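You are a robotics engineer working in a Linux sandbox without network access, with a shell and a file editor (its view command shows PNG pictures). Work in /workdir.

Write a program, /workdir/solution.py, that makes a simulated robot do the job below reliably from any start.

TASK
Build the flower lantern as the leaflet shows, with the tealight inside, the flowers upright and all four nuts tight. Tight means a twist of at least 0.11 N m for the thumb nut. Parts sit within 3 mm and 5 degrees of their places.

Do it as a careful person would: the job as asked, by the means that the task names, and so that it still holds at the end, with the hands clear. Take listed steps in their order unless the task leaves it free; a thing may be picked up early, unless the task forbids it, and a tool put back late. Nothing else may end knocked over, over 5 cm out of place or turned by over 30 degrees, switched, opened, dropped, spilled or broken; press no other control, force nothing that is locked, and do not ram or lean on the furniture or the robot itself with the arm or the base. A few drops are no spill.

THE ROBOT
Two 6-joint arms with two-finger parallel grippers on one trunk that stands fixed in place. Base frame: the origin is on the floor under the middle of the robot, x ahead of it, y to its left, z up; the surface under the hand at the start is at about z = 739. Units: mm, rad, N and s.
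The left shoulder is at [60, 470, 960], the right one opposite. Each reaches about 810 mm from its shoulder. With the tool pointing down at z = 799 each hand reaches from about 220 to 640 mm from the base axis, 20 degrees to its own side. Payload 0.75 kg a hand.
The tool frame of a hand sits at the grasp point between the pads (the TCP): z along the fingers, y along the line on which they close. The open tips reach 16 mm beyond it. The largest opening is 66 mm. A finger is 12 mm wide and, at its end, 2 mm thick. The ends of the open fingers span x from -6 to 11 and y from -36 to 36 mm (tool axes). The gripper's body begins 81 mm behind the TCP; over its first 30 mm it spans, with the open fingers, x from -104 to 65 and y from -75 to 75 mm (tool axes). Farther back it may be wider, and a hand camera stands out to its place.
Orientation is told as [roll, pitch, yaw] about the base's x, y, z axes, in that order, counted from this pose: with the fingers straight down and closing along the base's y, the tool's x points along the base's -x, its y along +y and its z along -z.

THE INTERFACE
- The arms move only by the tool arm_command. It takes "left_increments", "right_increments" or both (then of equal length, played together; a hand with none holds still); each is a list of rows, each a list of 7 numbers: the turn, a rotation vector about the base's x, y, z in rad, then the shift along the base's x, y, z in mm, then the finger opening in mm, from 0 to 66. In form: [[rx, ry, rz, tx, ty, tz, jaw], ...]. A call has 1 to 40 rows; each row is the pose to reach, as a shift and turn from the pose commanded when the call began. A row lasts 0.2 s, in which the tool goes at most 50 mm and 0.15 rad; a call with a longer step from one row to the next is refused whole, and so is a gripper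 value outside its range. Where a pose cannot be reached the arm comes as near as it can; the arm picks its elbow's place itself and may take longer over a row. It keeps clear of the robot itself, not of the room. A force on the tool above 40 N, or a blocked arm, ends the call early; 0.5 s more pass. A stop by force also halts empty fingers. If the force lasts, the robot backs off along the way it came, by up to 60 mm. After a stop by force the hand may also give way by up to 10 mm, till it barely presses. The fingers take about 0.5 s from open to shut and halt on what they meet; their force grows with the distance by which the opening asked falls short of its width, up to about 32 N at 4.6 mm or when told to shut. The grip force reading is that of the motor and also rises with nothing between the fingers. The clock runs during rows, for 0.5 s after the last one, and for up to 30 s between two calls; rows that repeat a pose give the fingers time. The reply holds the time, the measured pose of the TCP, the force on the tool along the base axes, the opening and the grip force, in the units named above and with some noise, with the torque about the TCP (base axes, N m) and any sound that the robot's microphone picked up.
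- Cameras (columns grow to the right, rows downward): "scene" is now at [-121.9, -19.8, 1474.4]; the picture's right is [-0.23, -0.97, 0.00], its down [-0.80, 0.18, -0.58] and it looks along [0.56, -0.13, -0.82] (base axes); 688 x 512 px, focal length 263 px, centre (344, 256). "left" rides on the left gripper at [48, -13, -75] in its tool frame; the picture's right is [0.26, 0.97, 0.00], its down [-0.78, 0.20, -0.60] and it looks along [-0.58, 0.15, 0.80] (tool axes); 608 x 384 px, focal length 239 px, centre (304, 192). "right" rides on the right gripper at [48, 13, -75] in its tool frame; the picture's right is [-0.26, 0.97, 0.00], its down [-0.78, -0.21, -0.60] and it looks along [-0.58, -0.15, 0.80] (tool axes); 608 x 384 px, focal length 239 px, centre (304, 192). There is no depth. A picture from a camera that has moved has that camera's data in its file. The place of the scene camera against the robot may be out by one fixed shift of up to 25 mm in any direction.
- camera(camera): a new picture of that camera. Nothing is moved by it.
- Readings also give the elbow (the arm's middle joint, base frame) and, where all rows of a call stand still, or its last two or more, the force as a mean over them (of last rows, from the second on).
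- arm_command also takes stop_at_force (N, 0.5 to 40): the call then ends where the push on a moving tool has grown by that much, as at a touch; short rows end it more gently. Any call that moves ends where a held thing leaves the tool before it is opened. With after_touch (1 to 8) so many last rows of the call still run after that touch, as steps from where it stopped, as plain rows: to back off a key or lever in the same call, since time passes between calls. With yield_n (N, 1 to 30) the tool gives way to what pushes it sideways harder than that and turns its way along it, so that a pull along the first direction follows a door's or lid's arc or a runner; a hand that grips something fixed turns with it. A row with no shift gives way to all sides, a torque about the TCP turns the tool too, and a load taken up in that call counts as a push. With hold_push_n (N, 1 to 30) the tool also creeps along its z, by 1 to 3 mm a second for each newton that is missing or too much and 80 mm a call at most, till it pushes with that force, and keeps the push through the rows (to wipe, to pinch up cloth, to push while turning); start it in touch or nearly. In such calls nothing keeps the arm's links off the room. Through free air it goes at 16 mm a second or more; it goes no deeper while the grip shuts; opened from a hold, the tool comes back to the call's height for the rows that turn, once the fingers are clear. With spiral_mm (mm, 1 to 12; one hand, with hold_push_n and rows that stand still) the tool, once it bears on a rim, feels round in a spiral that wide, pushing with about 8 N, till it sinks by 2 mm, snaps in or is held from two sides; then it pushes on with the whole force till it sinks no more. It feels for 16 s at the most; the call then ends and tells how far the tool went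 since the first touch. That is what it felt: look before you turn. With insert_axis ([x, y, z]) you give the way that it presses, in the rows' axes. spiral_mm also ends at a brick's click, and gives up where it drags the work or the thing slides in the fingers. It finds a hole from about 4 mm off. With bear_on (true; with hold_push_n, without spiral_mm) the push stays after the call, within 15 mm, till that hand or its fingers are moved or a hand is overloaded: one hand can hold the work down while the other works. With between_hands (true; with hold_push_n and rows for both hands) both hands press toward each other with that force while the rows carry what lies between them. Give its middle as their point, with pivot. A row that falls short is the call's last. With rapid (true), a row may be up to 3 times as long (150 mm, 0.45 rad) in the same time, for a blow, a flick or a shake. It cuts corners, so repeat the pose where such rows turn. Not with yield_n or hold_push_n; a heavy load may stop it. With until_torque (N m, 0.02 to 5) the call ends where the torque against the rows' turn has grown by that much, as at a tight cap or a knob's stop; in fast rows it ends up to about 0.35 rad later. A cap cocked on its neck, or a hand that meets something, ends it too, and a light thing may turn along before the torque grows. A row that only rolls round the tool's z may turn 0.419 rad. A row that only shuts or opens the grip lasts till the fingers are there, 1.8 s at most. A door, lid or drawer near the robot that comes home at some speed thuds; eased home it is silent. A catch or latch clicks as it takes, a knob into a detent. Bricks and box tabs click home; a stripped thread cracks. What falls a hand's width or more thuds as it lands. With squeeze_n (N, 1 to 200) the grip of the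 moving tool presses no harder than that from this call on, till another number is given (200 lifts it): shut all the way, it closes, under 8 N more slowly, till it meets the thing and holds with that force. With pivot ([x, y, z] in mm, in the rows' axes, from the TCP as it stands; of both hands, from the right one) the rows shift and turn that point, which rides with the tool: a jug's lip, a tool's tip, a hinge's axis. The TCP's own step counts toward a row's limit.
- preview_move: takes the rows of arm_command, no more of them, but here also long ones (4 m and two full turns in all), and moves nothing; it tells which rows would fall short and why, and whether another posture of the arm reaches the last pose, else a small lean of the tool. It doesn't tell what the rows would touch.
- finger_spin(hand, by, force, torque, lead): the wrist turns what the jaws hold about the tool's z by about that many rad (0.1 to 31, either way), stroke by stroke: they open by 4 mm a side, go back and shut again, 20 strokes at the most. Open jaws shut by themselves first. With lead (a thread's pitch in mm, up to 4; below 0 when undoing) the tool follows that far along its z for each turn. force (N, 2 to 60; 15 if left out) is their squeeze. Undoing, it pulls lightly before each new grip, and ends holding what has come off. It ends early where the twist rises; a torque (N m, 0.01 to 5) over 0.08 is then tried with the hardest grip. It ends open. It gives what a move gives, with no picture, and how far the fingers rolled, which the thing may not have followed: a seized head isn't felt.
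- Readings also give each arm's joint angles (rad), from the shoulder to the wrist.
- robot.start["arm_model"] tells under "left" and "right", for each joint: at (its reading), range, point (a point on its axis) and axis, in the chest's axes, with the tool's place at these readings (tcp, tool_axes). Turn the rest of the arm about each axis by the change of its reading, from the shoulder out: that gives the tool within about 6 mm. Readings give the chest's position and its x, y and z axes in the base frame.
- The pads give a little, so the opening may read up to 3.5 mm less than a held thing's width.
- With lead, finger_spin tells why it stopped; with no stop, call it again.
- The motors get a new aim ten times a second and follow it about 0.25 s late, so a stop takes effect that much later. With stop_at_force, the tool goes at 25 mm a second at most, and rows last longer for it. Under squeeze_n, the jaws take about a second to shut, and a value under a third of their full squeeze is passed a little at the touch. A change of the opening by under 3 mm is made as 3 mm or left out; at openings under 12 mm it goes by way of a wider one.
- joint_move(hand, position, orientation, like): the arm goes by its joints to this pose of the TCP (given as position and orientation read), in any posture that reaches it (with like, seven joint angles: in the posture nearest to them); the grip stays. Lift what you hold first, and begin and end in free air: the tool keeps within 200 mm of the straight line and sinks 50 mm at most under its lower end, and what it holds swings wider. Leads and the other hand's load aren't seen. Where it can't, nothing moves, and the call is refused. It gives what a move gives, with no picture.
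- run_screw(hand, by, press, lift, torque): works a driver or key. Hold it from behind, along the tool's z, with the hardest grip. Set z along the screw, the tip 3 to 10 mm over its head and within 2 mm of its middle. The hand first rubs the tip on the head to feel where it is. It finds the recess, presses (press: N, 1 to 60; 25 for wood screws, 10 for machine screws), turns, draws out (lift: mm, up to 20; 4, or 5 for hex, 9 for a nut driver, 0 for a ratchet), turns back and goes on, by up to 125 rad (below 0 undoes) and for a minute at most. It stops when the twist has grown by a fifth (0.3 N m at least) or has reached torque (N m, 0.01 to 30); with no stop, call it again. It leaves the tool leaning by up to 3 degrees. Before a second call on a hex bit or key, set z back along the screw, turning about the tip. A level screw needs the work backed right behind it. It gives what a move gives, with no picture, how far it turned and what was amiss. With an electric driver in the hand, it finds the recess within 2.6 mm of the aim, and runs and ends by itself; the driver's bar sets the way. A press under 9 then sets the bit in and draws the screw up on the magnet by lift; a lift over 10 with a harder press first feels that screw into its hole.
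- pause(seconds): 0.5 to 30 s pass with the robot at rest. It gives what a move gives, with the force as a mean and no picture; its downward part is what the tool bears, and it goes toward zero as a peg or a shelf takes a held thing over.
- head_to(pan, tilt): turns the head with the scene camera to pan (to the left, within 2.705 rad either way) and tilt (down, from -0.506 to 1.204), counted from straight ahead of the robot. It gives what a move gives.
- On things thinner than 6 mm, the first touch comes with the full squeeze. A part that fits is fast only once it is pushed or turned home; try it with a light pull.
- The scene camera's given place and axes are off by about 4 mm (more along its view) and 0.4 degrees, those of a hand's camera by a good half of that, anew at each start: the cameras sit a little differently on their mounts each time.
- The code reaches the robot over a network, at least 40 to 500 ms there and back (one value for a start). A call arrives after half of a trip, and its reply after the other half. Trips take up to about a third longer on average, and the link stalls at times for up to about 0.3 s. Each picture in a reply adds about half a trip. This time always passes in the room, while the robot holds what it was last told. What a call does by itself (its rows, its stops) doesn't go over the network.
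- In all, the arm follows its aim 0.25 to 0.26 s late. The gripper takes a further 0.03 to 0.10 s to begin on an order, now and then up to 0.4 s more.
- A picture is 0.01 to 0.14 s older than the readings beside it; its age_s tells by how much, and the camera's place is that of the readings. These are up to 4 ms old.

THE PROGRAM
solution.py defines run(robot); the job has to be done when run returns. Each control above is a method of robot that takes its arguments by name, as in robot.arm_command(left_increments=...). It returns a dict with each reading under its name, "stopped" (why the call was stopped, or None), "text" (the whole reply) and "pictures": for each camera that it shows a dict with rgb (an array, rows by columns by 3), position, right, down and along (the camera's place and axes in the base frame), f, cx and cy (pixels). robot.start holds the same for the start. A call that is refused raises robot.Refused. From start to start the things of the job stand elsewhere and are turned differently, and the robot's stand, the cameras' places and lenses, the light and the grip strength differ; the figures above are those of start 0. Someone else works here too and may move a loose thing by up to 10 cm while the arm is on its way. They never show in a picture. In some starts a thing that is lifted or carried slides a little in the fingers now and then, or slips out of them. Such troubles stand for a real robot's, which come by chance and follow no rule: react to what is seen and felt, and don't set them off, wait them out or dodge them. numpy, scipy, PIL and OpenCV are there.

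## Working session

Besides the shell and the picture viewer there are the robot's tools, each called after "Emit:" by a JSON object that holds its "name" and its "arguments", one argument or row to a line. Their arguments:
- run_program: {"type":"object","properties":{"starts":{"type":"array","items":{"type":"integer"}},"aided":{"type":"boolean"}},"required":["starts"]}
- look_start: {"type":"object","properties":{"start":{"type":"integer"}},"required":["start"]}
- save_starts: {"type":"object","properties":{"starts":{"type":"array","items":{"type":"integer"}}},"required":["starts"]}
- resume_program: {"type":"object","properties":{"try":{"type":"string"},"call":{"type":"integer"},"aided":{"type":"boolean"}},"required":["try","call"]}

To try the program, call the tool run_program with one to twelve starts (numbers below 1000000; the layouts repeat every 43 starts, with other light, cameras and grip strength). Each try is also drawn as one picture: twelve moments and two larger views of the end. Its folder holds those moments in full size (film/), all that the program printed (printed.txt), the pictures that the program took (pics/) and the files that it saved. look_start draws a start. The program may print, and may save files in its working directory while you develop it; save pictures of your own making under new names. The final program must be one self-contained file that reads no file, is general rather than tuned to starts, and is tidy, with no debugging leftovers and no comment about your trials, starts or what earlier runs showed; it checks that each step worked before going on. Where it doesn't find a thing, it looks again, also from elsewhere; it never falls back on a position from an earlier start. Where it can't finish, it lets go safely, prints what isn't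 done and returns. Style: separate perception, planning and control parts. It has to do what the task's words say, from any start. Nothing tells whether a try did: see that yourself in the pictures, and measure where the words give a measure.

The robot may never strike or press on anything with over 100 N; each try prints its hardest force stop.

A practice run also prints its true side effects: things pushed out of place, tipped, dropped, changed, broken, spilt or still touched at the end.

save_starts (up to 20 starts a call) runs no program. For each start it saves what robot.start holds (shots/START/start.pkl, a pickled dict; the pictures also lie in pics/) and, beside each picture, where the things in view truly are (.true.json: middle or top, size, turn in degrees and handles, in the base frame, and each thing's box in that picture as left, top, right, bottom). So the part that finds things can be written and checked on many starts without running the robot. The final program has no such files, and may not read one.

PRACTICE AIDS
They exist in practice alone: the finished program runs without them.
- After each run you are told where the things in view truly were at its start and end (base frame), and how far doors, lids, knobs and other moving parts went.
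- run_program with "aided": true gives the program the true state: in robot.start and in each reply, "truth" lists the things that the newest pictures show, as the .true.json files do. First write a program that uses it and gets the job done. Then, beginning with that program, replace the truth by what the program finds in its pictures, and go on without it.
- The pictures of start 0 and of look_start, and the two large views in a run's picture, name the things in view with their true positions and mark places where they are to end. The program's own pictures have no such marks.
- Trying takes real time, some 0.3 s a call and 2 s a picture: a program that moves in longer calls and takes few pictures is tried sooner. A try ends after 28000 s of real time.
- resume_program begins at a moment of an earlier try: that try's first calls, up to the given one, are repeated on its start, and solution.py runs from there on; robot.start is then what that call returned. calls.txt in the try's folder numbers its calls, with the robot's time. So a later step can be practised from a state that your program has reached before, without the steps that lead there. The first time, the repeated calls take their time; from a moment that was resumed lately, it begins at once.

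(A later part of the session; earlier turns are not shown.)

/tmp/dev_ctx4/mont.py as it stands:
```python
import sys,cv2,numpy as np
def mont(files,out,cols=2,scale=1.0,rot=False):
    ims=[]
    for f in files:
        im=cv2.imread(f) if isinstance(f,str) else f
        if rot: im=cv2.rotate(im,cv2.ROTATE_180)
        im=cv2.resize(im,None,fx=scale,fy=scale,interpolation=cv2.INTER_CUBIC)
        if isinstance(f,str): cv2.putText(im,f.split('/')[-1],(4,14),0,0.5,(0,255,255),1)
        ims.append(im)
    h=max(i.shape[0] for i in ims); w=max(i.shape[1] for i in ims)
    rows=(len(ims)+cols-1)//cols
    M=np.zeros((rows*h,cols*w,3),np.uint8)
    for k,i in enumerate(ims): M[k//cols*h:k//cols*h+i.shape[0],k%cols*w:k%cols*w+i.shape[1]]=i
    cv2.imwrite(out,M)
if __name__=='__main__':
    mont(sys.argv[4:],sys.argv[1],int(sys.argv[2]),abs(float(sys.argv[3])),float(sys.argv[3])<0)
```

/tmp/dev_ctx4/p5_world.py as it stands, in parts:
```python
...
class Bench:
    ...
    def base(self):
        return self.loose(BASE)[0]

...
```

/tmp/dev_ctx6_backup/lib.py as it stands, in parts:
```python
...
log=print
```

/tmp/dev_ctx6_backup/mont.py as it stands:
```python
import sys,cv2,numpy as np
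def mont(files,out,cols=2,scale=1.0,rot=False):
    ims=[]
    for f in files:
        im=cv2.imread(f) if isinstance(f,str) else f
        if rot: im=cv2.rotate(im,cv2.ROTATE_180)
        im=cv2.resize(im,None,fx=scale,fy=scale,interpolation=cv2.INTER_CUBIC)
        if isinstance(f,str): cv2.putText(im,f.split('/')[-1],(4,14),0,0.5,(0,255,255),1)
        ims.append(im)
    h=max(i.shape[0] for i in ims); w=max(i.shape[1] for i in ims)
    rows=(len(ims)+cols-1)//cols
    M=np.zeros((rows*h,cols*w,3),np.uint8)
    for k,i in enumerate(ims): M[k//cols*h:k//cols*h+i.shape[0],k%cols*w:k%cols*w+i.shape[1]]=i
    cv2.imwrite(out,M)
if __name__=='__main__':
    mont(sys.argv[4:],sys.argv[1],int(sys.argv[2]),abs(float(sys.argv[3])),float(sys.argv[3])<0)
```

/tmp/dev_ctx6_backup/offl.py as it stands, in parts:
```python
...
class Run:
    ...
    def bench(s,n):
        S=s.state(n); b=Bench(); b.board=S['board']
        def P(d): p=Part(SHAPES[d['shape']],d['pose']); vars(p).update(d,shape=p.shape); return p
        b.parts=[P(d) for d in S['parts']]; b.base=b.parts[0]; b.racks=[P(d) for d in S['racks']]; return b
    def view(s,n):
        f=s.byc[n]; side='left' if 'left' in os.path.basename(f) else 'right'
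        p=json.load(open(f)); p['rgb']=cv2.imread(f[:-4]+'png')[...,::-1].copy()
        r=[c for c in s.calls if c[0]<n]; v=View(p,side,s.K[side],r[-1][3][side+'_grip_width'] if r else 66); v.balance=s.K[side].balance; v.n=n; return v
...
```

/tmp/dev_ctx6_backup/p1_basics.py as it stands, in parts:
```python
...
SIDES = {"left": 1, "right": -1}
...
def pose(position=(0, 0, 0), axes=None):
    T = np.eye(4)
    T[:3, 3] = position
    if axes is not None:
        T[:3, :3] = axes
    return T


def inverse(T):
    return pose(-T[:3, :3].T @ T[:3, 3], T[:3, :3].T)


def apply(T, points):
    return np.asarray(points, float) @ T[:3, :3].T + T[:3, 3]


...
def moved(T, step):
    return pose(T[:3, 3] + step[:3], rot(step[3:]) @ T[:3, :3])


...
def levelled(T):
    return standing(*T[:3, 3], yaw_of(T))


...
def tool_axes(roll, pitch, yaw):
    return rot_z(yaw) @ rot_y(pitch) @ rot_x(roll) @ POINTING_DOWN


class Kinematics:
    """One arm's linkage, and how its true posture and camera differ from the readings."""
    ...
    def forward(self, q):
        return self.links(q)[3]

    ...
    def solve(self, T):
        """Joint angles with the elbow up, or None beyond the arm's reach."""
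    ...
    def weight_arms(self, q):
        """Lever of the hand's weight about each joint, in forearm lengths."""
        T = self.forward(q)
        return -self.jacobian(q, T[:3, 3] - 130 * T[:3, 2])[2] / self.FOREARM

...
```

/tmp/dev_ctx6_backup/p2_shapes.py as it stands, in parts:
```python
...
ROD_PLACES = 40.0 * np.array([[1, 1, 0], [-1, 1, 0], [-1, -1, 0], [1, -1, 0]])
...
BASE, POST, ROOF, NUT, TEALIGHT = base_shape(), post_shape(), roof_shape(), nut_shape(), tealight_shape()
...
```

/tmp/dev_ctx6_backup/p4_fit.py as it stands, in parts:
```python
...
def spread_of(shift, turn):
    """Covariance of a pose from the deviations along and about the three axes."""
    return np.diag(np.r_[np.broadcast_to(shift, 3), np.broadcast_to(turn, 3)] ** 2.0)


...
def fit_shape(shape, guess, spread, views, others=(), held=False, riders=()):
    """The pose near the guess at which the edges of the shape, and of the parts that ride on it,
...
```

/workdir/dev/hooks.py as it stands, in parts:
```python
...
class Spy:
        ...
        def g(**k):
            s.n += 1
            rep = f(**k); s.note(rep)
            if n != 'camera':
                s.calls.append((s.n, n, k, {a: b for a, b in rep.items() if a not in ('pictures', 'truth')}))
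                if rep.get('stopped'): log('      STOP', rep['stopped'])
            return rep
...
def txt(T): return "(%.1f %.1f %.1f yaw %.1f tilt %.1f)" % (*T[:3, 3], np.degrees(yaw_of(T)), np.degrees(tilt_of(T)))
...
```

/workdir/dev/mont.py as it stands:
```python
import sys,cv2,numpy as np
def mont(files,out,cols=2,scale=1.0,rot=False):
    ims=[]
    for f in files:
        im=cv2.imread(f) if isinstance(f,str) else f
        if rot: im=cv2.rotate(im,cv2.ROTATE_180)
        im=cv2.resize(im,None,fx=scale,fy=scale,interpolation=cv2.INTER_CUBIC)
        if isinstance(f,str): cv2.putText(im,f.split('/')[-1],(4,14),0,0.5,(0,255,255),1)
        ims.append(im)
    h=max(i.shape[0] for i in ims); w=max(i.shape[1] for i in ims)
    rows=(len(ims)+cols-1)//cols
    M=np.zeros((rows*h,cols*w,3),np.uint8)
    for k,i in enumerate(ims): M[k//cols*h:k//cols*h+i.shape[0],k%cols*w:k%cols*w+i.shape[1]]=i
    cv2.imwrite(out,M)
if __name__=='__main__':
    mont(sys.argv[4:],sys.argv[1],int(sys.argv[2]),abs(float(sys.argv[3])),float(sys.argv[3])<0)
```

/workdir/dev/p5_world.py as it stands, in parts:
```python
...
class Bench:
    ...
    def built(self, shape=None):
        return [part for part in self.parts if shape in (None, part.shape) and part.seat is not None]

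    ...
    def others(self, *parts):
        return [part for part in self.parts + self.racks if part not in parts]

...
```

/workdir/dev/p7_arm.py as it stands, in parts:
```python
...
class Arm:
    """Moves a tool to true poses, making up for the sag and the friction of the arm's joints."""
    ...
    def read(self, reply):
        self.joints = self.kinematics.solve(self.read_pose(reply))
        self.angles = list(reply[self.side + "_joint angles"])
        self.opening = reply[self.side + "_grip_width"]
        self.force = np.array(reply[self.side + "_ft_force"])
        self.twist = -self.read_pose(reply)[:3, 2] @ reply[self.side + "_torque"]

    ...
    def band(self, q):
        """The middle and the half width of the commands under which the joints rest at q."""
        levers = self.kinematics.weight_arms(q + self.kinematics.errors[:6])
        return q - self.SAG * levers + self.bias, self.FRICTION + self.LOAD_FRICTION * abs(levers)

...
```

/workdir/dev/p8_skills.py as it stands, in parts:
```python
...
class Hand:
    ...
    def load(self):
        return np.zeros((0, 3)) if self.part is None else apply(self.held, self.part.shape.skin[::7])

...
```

View /tmp/m.png

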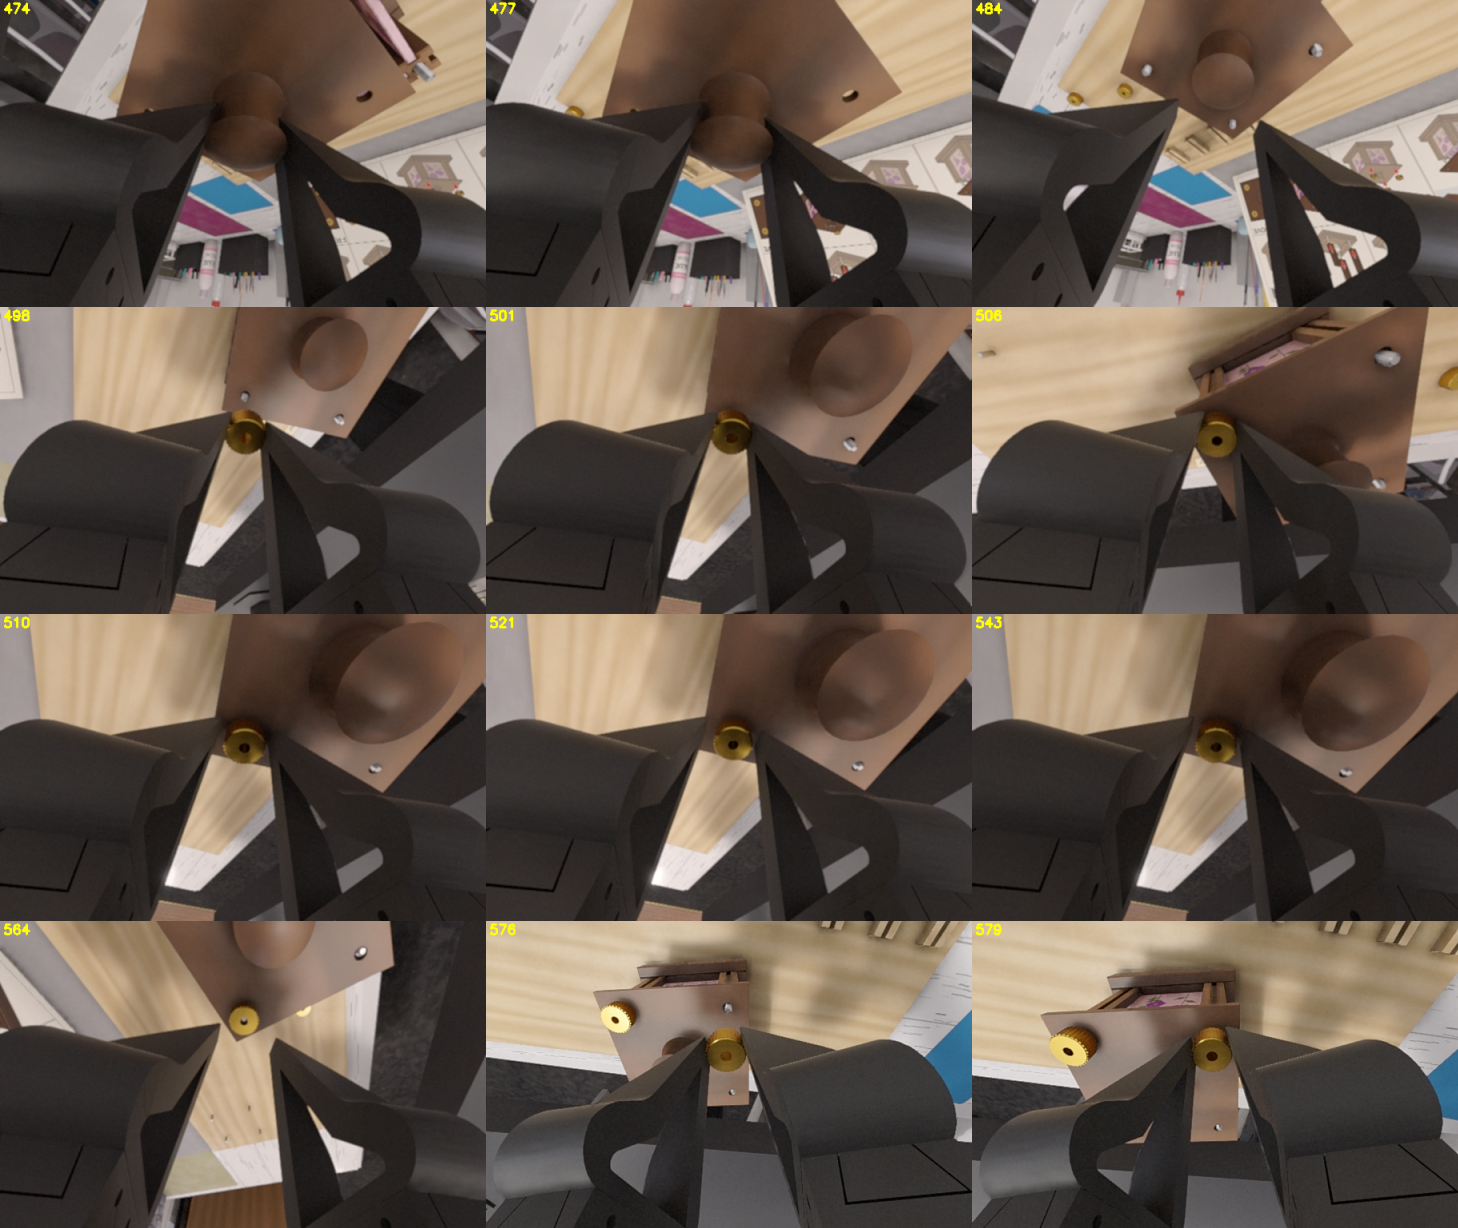

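```bash
cd /workdir; export OMP_NUM_THREADS=1 OPENBLAS_NUM_THREADS=1; cat > /tmp/p1.py <<'E'
exec(open('/workdir/dev/offl.py').read())
from mont import mont
R=Run('031_start59'); ims=[]
def cut(n,x,y,r=45):
    v=R.view(n); im=((v.rgb[max(y-r,0):y+r,x-r:x+r,::-1]/255.)**0.7*255).astype(np.uint8); im=cv2.resize(im,(290,290),interpolation=cv2.INTER_CUBIC); cv2.putText(im,str(n),(4,16),0,0.55,(0,255,255),2); return im
for n in (510,521,529,536,543): ims.append(cut(n,465,192))
for n in (508,519,527,534,541): ims.append(cut(n,500,65,65))
for n in (508,519,527,534,541): ims.append(cut(n,300,110,80))
mont(ims,'/tmp/m.png',5)
E
python3 /tmp/p1.py
```

```text
(no output)
```

View /tmp/m.png

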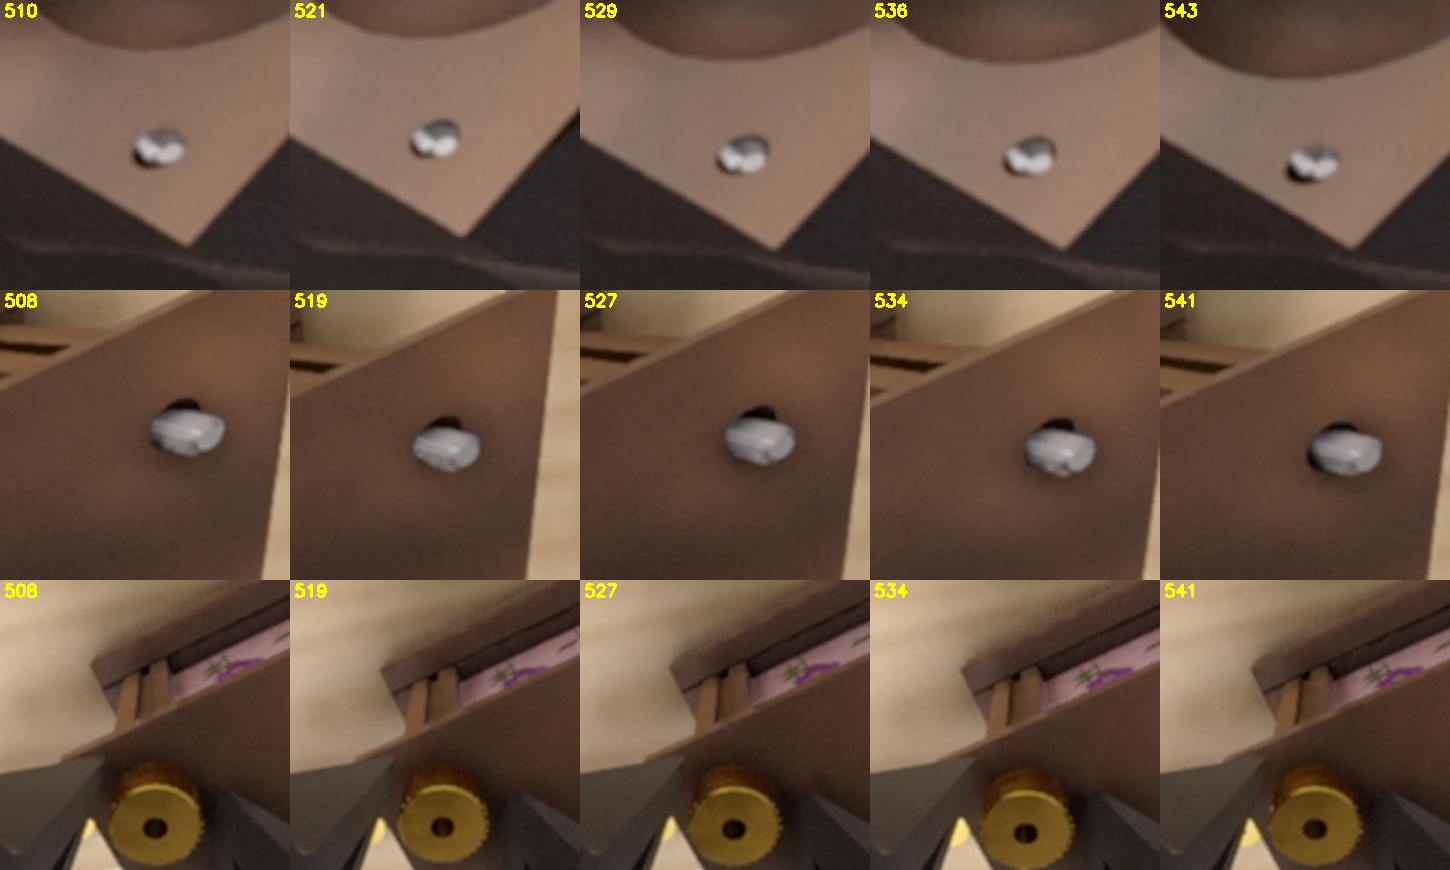

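```bash
cd /workdir; export OMP_NUM_THREADS=1 OPENBLAS_NUM_THREADS=1; cat > /tmp/p1.py <<'E'
exec(open('/workdir/dev/offl.py').read())
from mont import mont
ims=[]
for run,n0,ns in (('031_start59',484,(484,498,501,510,543,564,576,579)),('031_start47',575,(575,))):
  R=Run(run); b=R.bench(n0)
  for n in ns:
    v=R.view(n); b=R.bench(n); roof=b.built(ROOF)[0]
    f=fit_shape(ROOF,roof.pose,spread_of([3,3,3],[0.04,0.04,0.05]),[v],[p for p in b.others(roof) if p.shape is NUT])
    loc=inverse(b.base.pose)@f.pose
    print(n,txt(f.pose),'%.2f %d'%(f.support,f.seen),'corner heights',(apply(levelled(b.base.pose)@loc,ROD_PLACES@roof.pose[:3,:3].T@b.base.pose[:3,:3]*1)[:,2]-b.base.pose[2,3]-106).round(1), 'normal in base', (b.base.pose[:3,:3].T@f.pose[:3,2]).round(3))
E
python3 /tmp/p1.py
```

```text
484 (361.19 -27.31 855.69 yaw 13.86 tilt 0.42) 0.77 755 corner heights [ 0.1 -0.1 -0.   0.1] normal in base [-0.  0.  1.]
498 (361.56 -26.30 856.02 yaw 14.06 tilt 0.24) 0.80 653 corner heights [ 0.1  0.8  0.6 -0.1] normal in base [ 0.01 -0.    1.  ]
501 (360.86 -26.02 855.22 yaw 13.71 tilt 0.52) 0.62 579 corner heights [-0.6  0.3 -0.3 -1.2] normal in base [ 0.01 -0.01  1.  ]
510 (363.45 -22.49 858.45 yaw 13.57 tilt 1.70) 0.50 561 corner heights [2.4 4.6 3.1 0.9] normal in base [ 0.03 -0.02  1.  ]
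543 (365.38 -20.75 856.35 yaw 13.01 tilt 2.78) 0.23 582 corner heights [ 1.1 -1.8  0.2  3.1] normal in base [-0.04  0.03  1.  ]
564 (363.21 -17.51 859.08 yaw 10.77 tilt 4.08) 0.84 336 corner heights [-0.1  5.6  6.3  0.5] normal in base [0.07 0.01 1.  ]
576 (364.72 -17.45 861.21 yaw 10.72 tilt 4.34) 0.86 509 corner heights [1.8 7.9 8.6 2.5] normal in base [0.08 0.01 1.  ]
579 (364.48 -17.58 861.28 yaw 10.72 tilt 4.38) 0.84 420 corner heights [2.  8.2 8.5 2.4] normal in base [0.08 0.   1.  ]
575 (438.94 -133.27 852.12 yaw -53.72 tilt 0.49) 0.79 833 corner heights [0.4 0.3 0.1 0.2] normal in base [-0. -0.  1.]
```

```bash
cd /workdir; export OMP_NUM_THREADS=1 OPENBLAS_NUM_THREADS=1
cat > dev/band.py <<'E'
exec(open('/workdir/dev/lib.py').read())
def data(run):
    C=pickle.load(open('/workdir/runs/%s/calls.pkl'%run,'rb')); out={'left':[],'right':[]}
    S=pickle.load(open(sorted(glob.glob('/workdir/runs/%s/state/*.pkl'%run))[0],'rb'))
    for side in SIDES:
        K=Kinematics((60,470*SIDES[side],960),np.eye(4)); K.errors=S['arms'][side]['errors']; order=None; q=None
        for n,name,kw,rep in C:
            if name=='joint_move' and kw['hand']==side: order=pose(kw['position'],tool_axes(*kw['orientation'])); passed=None
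            elif name=='arm_command' and side+'_increments' in kw and order is not None:
                P=[order]+[moved(order,np.r_[r[3:6],r[:3]]) for r in kw[side+'_increments']]; order=P[-1]
                passed=[K.solve(T) for T in P[-4:]]
            else: continue
            qn=K.solve(pose(rep[side+'_position'],tool_axes(*rep[side+'_orientation'])))
            if passed is not None and q is not None and not rep['stopped'] and all(p is not None for p in passed) and 'out of reach' not in rep['text']:
                out[side].append(dict(n=n,q=qn,went=qn-q,cmd=passed[-1],last=passed[-1]-passed[max(len(passed)-3,0)],lev=K.weight_arms(qn+K.errors[:6]),F=np.array(rep[side+'_ft_force']),rows=len(kw[side+'_increments']),w=rep[side+'_grip_width']))
            q=qn
    return out
if __name__=='__main__':
    SAG,FR,LF=Arm.SAG,Arm.FRICTION,Arm.LOAD_FRICTION
    ALL={}
    for s in (44,47,49,52,55,58,59,66,78):
        D=ALL[s]=data('031_start%d'%s)
        for side in SIDES:
            d=D[side]; g=lambda k:np.array([x[k] for x in d]); e=g('cmd')-g('q')+SAG*g('lev'); half=FR+LF*abs(g('lev')); sg=np.sign(g('went'))
            ok=(abs(g('went'))>0.004)&(g('went')*g('last')>0)&(g('F')[:,2:]<4)
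            t=''
            for j in range(6):
                m=ok[:,j]; A=np.c_[np.ones(m.sum()),(sg*half)[m,j]]; y=e[m,j]; w=np.ones(len(y))
                for _ in range(8): p=np.linalg.lstsq(A*w[:,None],y*w,rcond=None)[0]; r=y-A@p; w=1/np.sqrt(1+(r/0.002)**2)
                t+=' | %5.1f x%.2f s%.1f'%(p[0]*1e3,p[1],1.48*np.median(abs(r))*1e3)
            print(s,side[0],t)
    pickle.dump(ALL,open('/tmp/band.pkl','wb'))
E
python3 dev/band.py
```

```text
44 l  |   1.3 x1.05 s2.3 |   1.4 x0.95 s3.3 |  -0.8 x0.95 s4.4 |  -1.4 x1.03 s3.8 |   0.2 x0.89 s3.8 |   1.2 x1.24 s4.2
44 r  |  -0.3 x0.96 s1.8 |   1.6 x1.05 s3.0 |  -0.2 x1.02 s4.2 |  -0.2 x0.66 s2.3 |   0.1 x0.80 s3.8 |  -0.2 x1.02 s3.5
47 l  |   0.6 x1.21 s1.9 |   2.3 x1.02 s2.6 |  -2.2 x0.86 s3.6 |  -0.4 x0.72 s3.5 |   0.8 x0.92 s4.9 |   0.7 x0.75 s3.9
47 r  |   0.5 x1.03 s2.3 |   2.2 x1.05 s3.0 |  -1.3 x0.80 s4.9 |   0.3 x0.24 s2.9 |   0.6 x0.65 s4.5 |   3.9 x1.35 s6.8
49 l  |   0.3 x1.02 s2.9 |   2.8 x1.00 s4.5 |  -3.5 x0.93 s8.5 |   0.8 x0.51 s2.9 |   0.5 x0.67 s5.5 |  -0.2 x0.66 s4.7
49 r  |   0.2 x1.07 s2.1 |   2.2 x1.03 s2.8 |  -1.0 x0.79 s4.0 |   0.4 x0.79 s2.9 |   0.1 x0.73 s4.2 |   2.1 x1.44 s5.3
52 l  |  -0.6 x1.33 s2.5 |   2.2 x1.00 s2.6 |  -1.9 x0.72 s4.0 |  -0.5 x0.74 s3.2 |   1.4 x0.77 s4.1 |  -0.1 x0.65 s4.6
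52 r  |  -1.0 x1.01 s2.1 |   2.1 x1.00 s3.1 |  -2.0 x0.99 s4.4 |   0.9 x0.32 s2.7 |   1.2 x0.72 s4.3 |   1.5 x1.82 s6.4
55 l  |  -0.2 x1.33 s1.4 |  -0.5 x0.97 s2.8 |   1.9 x0.95 s4.8 |  -0.1 x0.46 s3.2 |  -0.4 x0.64 s3.9 |   0.4 x0.63 s4.1
55 r  |   0.8 x1.24 s1.9 |   3.6 x0.98 s2.4 |  -2.5 x0.78 s3.8 |  -0.3 x0.75 s3.2 |   1.7 x0.98 s4.0 |   2.5 x1.16 s5.7
58 l  |  -0.5 x0.68 s1.5 |   3.3 x1.04 s2.5 |  -2.2 x0.70 s4.3 |  -0.4 x0.56 s2.9 |   0.5 x0.75 s4.1 |   0.3 x1.13 s3.7
58 r  |   0.4 x1.15 s1.4 |   1.2 x1.06 s3.2 |  -1.1 x0.81 s4.5 |   0.2 x0.56 s2.9 |   0.6 x0.77 s4.5 |   2.5 x1.87 s5.7
59 l  |  -0.4 x1.01 s1.9 |   0.8 x0.96 s2.8 |  -0.2 x0.87 s4.0 |  -0.1 x0.73 s2.9 |   0.1 x1.12 s4.1 |  -0.2 x1.11 s4.4
59 r  |   0.3 x0.86 s1.9 |   1.2 x1.02 s2.6 |  -0.3 x1.01 s3.9 |  -0.3 x0.89 s2.3 |  -0.2 x0.86 s3.4 |   0.4 x1.17 s4.0
66 l  |  -0.1 x1.00 s2.5 |   1.8 x1.06 s2.4 |  -0.5 x0.71 s4.2 |  -0.4 x0.35 s2.3 |   0.4 x0.49 s4.8 |   0.7 x1.04 s2.9
66 r  |   0.2 x1.30 s1.4 |   2.0 x0.95 s2.3 |  -1.7 x0.74 s4.2 |   0.6 x0.55 s2.7 |   0.1 x0.74 s4.8 |   1.0 x1.09 s5.2
78 l  |   0.0 x1.25 s2.6 |   1.8 x1.04 s3.1 |  -1.7 x0.82 s5.6 |   0.7 x0.61 s2.7 |  -0.7 x0.79 s4.4 |  -0.0 x1.22 s4.6
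78 r  |   0.2 x1.01 s2.3 |   2.4 x1.04 s4.8 |  -1.4 x0.82 s7.4 |   0.2 x0.87 s2.2 |   0.6 x0.40 s5.6 |   0.8 x1.46 s4.8
```

```bash
cd /workdir; export OMP_NUM_THREADS=1 OPENBLAS_NUM_THREADS=1; cat > /tmp/drift.py <<'E'
exec(open('/workdir/dev/lib.py').read())
import re
SAG,FR,LF=Arm.SAG,Arm.FRICTION,Arm.LOAD_FRICTION
rows=[]
for s in (44,47,49,52,55,58,59,66,78):
    run='031_start%d'%s; C=pickle.load(open('/workdir/runs/%s/calls.pkl'%run,'rb'))
    S=pickle.load(open(sorted(glob.glob('/workdir/runs/%s/state/*.pkl'%run))[0],'rb'))
    ins={};shape=None;down=False
    for l in open('/workdir/runs/%s/log.txt'%run):
        w=l.split()
        if w[2]=='BUILD': shape=w[3]; down=False
        if w[2]=='down': down=True
        if w[2]=='above': ab=[float(x) for x in re.findall(r'-?\d+\.?\d*',l[10:])][:3]
        if w[2]=='in': ins[int(w[0])]=(shape+'_pocket'*down,float(w[3]),ab)
    for side in SIDES:
        K=Kinematics((60,470*SIDES[side],960),np.eye(4)); K.errors=S['arms'][side]['errors']; order=None; q=None
        for n,name,kw,rep in C:
            if name=='joint_move' and kw['hand']==side: order=pose(kw['position'],tool_axes(*kw['orientation']))
            elif name=='arm_command' and side+'_increments' in kw and order is not None:
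                P=[order]+[moved(order,np.r_[r[3:6],r[:3]]) for r in kw[side+'_increments']]; order=P[-1]
                if n in ins:
                    cm=np.array([K.solve(T) for T in P]); cm=np.vstack([np.linspace(a,b,10) for a,b in zip(cm,cm[1:])])
                    lev=K.weight_arms(q+K.errors[:6]); half=FR+LF*abs(lev); x=q.copy(); cm=cm+SAG*lev
                    cm=cm-(cm[0]-q-(cm[0]-q).clip(-half,half))
                    dep={'pane':75,'post':77,'post_pocket':77,'roof':25}.get(ins[n][0],15); pt=pose((0,0,dep))
                    p0=(K.forward(q)@pt)[:3,3]; lat=None
                    for c in cm:
                        x=x.clip(c-half,c+half); d=(K.forward(x)@pt)[:3,3]-p0
                        if d[2]<-3-(-ins[n][2][2]) and lat is None: lat=np.hypot(*(d[:2]-np.array(ins[n][2][:2])))
                    rows.append((ins[n][0],ins[n][1]<-3.7,lat if lat is not None else 9))
            else: continue
            q=K.solve(pose(rep[side+'_position'],tool_axes(*rep[side+'_orientation'])))
for sh in ('pane','post','post_pocket','roof'):
    for ok in (True,False): print(sh,ok,np.sort([r[2] for r in rows if r[0]==sh and r[1]==ok]).round(1))
E
python3 /tmp/drift.py
```

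```text
pane True [0.5 0.5 0.5 0.5 0.7 0.7 0.7 0.8 0.8 0.8 0.8 0.8 1.  1.  1.  1.  1.  1.  1.1 1.2 1.3 1.3 1.4 1.4 1.5 1.5 1.5 1.6 1.6 1.6 1.6 1.7 1.8 2.1 2.3 2.3]
pane False [0.6 1.  1.  1.3 1.5 1.6 1.6 1.7 1.8 1.9 2.  2.1 2.2 2.3 2.3 2.5]
post True [0.1 0.2 0.3 0.3 0.5 0.6 0.6 0.6 0.6 0.6 0.7 0.8 0.9 0.9 0.9 1.  1.  1.1 1.2 1.2 1.2 1.3 1.3 1.3 1.4 1.5 1.5 1.5 1.8 1.9 1.9 2.3 2.4 2.5 2.8 2.8]
post False [0.1 0.5 0.8 0.9 0.9 0.9 0.9 0.9 1.  1.  1.  1.1 1.3 1.3 1.4 1.5 1.9 2.9]
post_pocket True [0.1 0.2 0.4 0.4 0.4 0.5 0.5 0.5 0.5 0.6 0.6 0.7 0.9 1.  1.1 1.2 1.4 1.7 1.7 1.8 1.9 1.9 1.9 2.  2.  2.  2.  2.  2.1 2.3 2.4 2.5 2.7 2.8 2.8 2.9]
post_pocket False [0.1 0.2 0.4 0.5 0.5 0.7 0.9 1.1 1.1 1.1 1.1 1.1 1.3 1.4 1.4 1.4 1.5 1.5 1.6 1.8 1.9 2.  2.  2.1 2.2 2.3 2.7 2.8 2.9 3.7]
roof True [0.5 0.7 1.5 1.6 1.8 1.9 2. ]
roof False [0.1 0.4 0.5 0.7 0.8 0.9 1.  1.  1.1 1.3 1.4 1.4 1.7 1.9 2.3]
```

```bash
cd /workdir; ls; wc -l dev/p*.py dev/hooks.py
```

```text
dev
old
pics
runs
shots
solution.py
start0
   199 dev/p1_basics.py
   202 dev/p2_shapes.py
   183 dev/p3_calib.py
   158 dev/p4_fit.py
   107 dev/p5_world.py
   233 dev/p5z_find.py
   452 dev/p6_plan.py
   167 dev/p7_arm.py
   421 dev/p8_skills.py
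   192 dev/p9_task.py
    67 dev/plansim.py
    90 dev/hooks.py
  2471 total
```

```bash
cd /workdir; cat dev/p7_arm.py
```

```text
# ======================================================================================
# Control: one arm
# ======================================================================================

class Arm:
    """Moves a tool to true poses, making up for the sag and the friction of the arm's joints."""

    # A joint rests at its command plus its sag, give or take its friction; both grow with the weight's lever.
    SAG = np.array([0, 16.5, 6, 45, 22, 0]) / 1000
    FRICTION = np.array([2.5, 6.2, 7.5, 2.3, 3.8, 3.7]) / 1000
    LOAD_FRICTION = np.array([0, 8.6, 1, 5, 5, 0]) / 1000

    def __init__(self, robot, side):
        self.robot, self.side = robot, side
        mount = inverse(self.read_pose(robot.start)) @ camera_pose(robot.start["pictures"][side])
        self.kinematics = Kinematics((60, 470 * SIDES[side], 960), mount)
        self.bias = np.zeros(6)    # what the commands need besides, learnt on the way
        self.balance = np.ones(3)  # the camera's white balance
        self.jaw = FULL_OPENING
        self.read(robot.start)
        self.order = self.read_pose(robot.start)  # the commanded pose

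    def read_pose(self, reply):
        return pose(reply[self.side + "_position"], tool_axes(*reply[self.side + "_orientation"]))

    def read(self, reply):
        self.joints = self.kinematics.solve(self.read_pose(reply))
        self.angles = list(reply[self.side + "_joint angles"])
        self.opening = reply[self.side + "_grip_width"]
        self.force = np.array(reply[self.side + "_ft_force"])
        self.twist = -self.read_pose(reply)[:3, 2] @ reply[self.side + "_torque"]

    @property
    def tool(self):
        return self.kinematics.true_tool(self.joints)

    @property
    def command(self):
        return self.kinematics.solve(self.order)

    def look(self):
        view = View(self.robot.camera(camera=self.side)["pictures"][self.side], self.side, self.kinematics, self.opening)
        view.balance = self.balance
        return view

    def band(self, q):
        """The middle and the half width of the commands under which the joints rest at q."""
        levers = self.kinematics.weight_arms(q + self.kinematics.errors[:6])
        return q - self.SAG * levers + self.bias, self.FRICTION + self.LOAD_FRICTION * abs(levers)

    def strain(self):
        """Where each command stands in its band: beyond -1 and 1 the joint pushes against something."""
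        middle, half = self.band(self.joints)
        return (self.command - middle) / half

    def take_charge(self):
        """Commands the arm to stay where it is, so that the commanded pose is known exactly."""
        self.order = self.kinematics.forward(self.band(self.joints)[0])
        position, orientation = self.order[:3, 3], Rotation.from_matrix(self.order[:3, :3] @ POINTING_DOWN).as_euler("xyz")
        try:
            self.read(self.robot.joint_move(hand=self.side, position=position.tolist(), orientation=orientation.tolist(), like=self.angles))
        except self.robot.Refused as refusal:
            print(f"The {self.side} arm keeps its command: {refusal}")

    def postures(self, poses):
        postures = [self.kinematics.reading_for(T) for T in poses]
        if any(q is None for q in postures):
            raise Trouble(f"a pose is out of the {self.side} arm's reach")
        return postures

    def commands(self, postures, speed):
        """Commanded joint angles, row by row, that lead the joints through the postures."""
        stations, strain = [self.command], self.strain().clip(-1, 1)
        for before, q in zip([self.joints, *postures], postures):
            strain = np.where(abs(q - before) > 4e-4, np.sign(q - before), strain)
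            middle, half = self.band(q)
            stations.append(middle + strain * half)
        fine = np.vstack([stations[0], *(np.linspace(a, b, 2 + int(abs(b - a).max() / 0.05))[1:]
                                         for a, b in zip(stations, stations[1:]))])
        tools = [self.kinematics.forward(q) for q in fine]
        steps = np.array([difference(b, a) for a, b in zip(tools, tools[1:])])
        cost = np.maximum(np.linalg.norm(steps[:, :3], axis=1) / (0.2 * speed), np.linalg.norm(steps[:, 3:], axis=1) / 0.135)
        reached = np.r_[0, np.cumsum(cost + 1e-9)]
        marks = np.linspace(0, reached[-1], int(reached[-1]) + 2)
        if len(marks) > 2:
            marks = np.insert(marks, -1, 0.25 * marks[-2] + 0.75 * marks[-1])
        return np.array([np.interp(marks[1:], reached, column) for column in fine.T]).T

    def ramp(self, command):
        """Commanded joint angles, row by row, that lead straight to a command."""
        return np.linspace(self.command, command, 2 + int(abs(command - self.command).max() / 0.04))[1:]

    def play(self, poses, **options):
        """Commands the poses, one a row, in one call; tells why it was stopped, if it was."""
        steps = [difference(T, self.order) for T in poses]
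        for before, step in zip(steps, steps[1:]):
            if before[3:] @ step[3:] < -1:  # past half a turn
                step[3:] -= 2 * np.pi * unit(step[3:])
        rows = [[*map(float, step[3:]), *map(float, step[:3]), float(self.jaw)] for step in steps]
        reply = self.robot.arm_command(**{self.side + "_increments": rows}, **options)
        self.read(reply)
        self.order = poses[-1]
        stopped = "out of reach" if "out of reach" in reply["text"] else reply["stopped"]
        if stopped:
            self.take_charge()
        return stopped

    def send(self, commands, bearing=False):
        """Plays commanded joint angles; bearing tells that the tool may press on something at their end."""
        before, passed = self.joints, np.vstack([self.command, commands])
        for first in range(0, len(commands), 38):
            stopped = self.play([self.kinematics.forward(q) for q in commands[first:first + 38]])
            if stopped:
                raise Trouble(f"the {self.side} arm was stopped: {stopped}")
        if not bearing:
            went, last, strain = self.joints - before, passed[-1] - passed[max(len(passed) - 3, 0)], self.strain()
            expected = np.where((abs(went) > 0.004) & (went * last > 0), np.sign(went), strain.clip(-1, 1))
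            self.bias += 0.3 * ((strain - expected) * self.band(self.joints)[1]).clip(-0.01, 0.01)

    def relax(self):
        """Takes back what the commands lie beyond the thing that the tool bears on."""
        middle, half = self.band(self.joints)
        self.play([self.kinematics.forward(q) for q in self.ramp(middle + 0.5 * half * self.strain().clip(-1, 1))])

    def roll(self, angle, pace=0.4, sink=0.0, **options):
        """Turns the wrist alone, by pace a row, while the command sinks by sink."""
        shares = np.linspace(0, 1, 2 + int(abs(angle) / pace))[1:]
        return self.play([raised(self.order @ pose(axes=rot_z(share * angle)), -share * sink) for share in shares], **options)

    def set_jaw(self, opening):
        self.jaw = float(np.clip(opening, 0, FULL_OPENING))
        self.roll(0)

    def follow(self, poses, speed=200, bearing=False):
        self.send(self.commands(self.postures(poses), speed), bearing)

    def line(self, T, speed=100, bearing=False):
        self.follow(between(self.tool, T), speed, bearing)

    def miss(self, T, point):
        """By what shift of the point (given in the tool's frame) and what turn the tool misses T."""
        return difference(T @ pose(point), self.tool @ pose(point))

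    def settle(self, T, point=(0, 0, 0), across=0.5, along=1.5, angle=0.012, tries=4, bearing=False):
        """Nudges the joints until the point lies within across (level) and along (in height) of its place."""
        allowed = np.array([across, across, along, angle, angle, angle])
        for _ in range(tries):
            miss = self.miss(T, point)
            if np.hypot(*miss[:2]) < across and (abs(miss) < allowed).all():
                break
            self.nudge(miss, point, allowed, bearing)

    def nudge(self, miss, point, allowed, bearing):
        """One small step, preferring joints that need not turn back."""
        q = self.joints + self.kinematics.deviation(self.joints)
        slopes = self.kinematics.jacobian(q, apply(self.kinematics.forward(q), point)) / allowed[:, None]
        half, strain, best = self.band(self.joints)[1], self.strain().clip(-1, 1), (np.inf, None)
        for used in np.array(list(itertools.product((True, False), repeat=6))[:-1]):
            step, part = np.zeros(6), slopes[:, used]
            step[used] = np.linalg.solve(part.T @ part + np.eye(used.sum()) / 0.1 ** 2, part.T @ (miss / allowed))
            scatter = (0.2 * half.clip(max=0.006) + 0.12 * half * abs(np.sign(step) - strain)) * used * np.linalg.norm(slopes, axis=0)
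            best = min(best, (((slopes @ step - miss / allowed) ** 2).sum() + scatter @ scatter, step), key=lambda pair: pair[0])
        step = best[1]
        change = step + half * np.where(step != 0, np.sign(step) - strain, 0)
        self.send(self.ramp(self.command + change), bearing)
```

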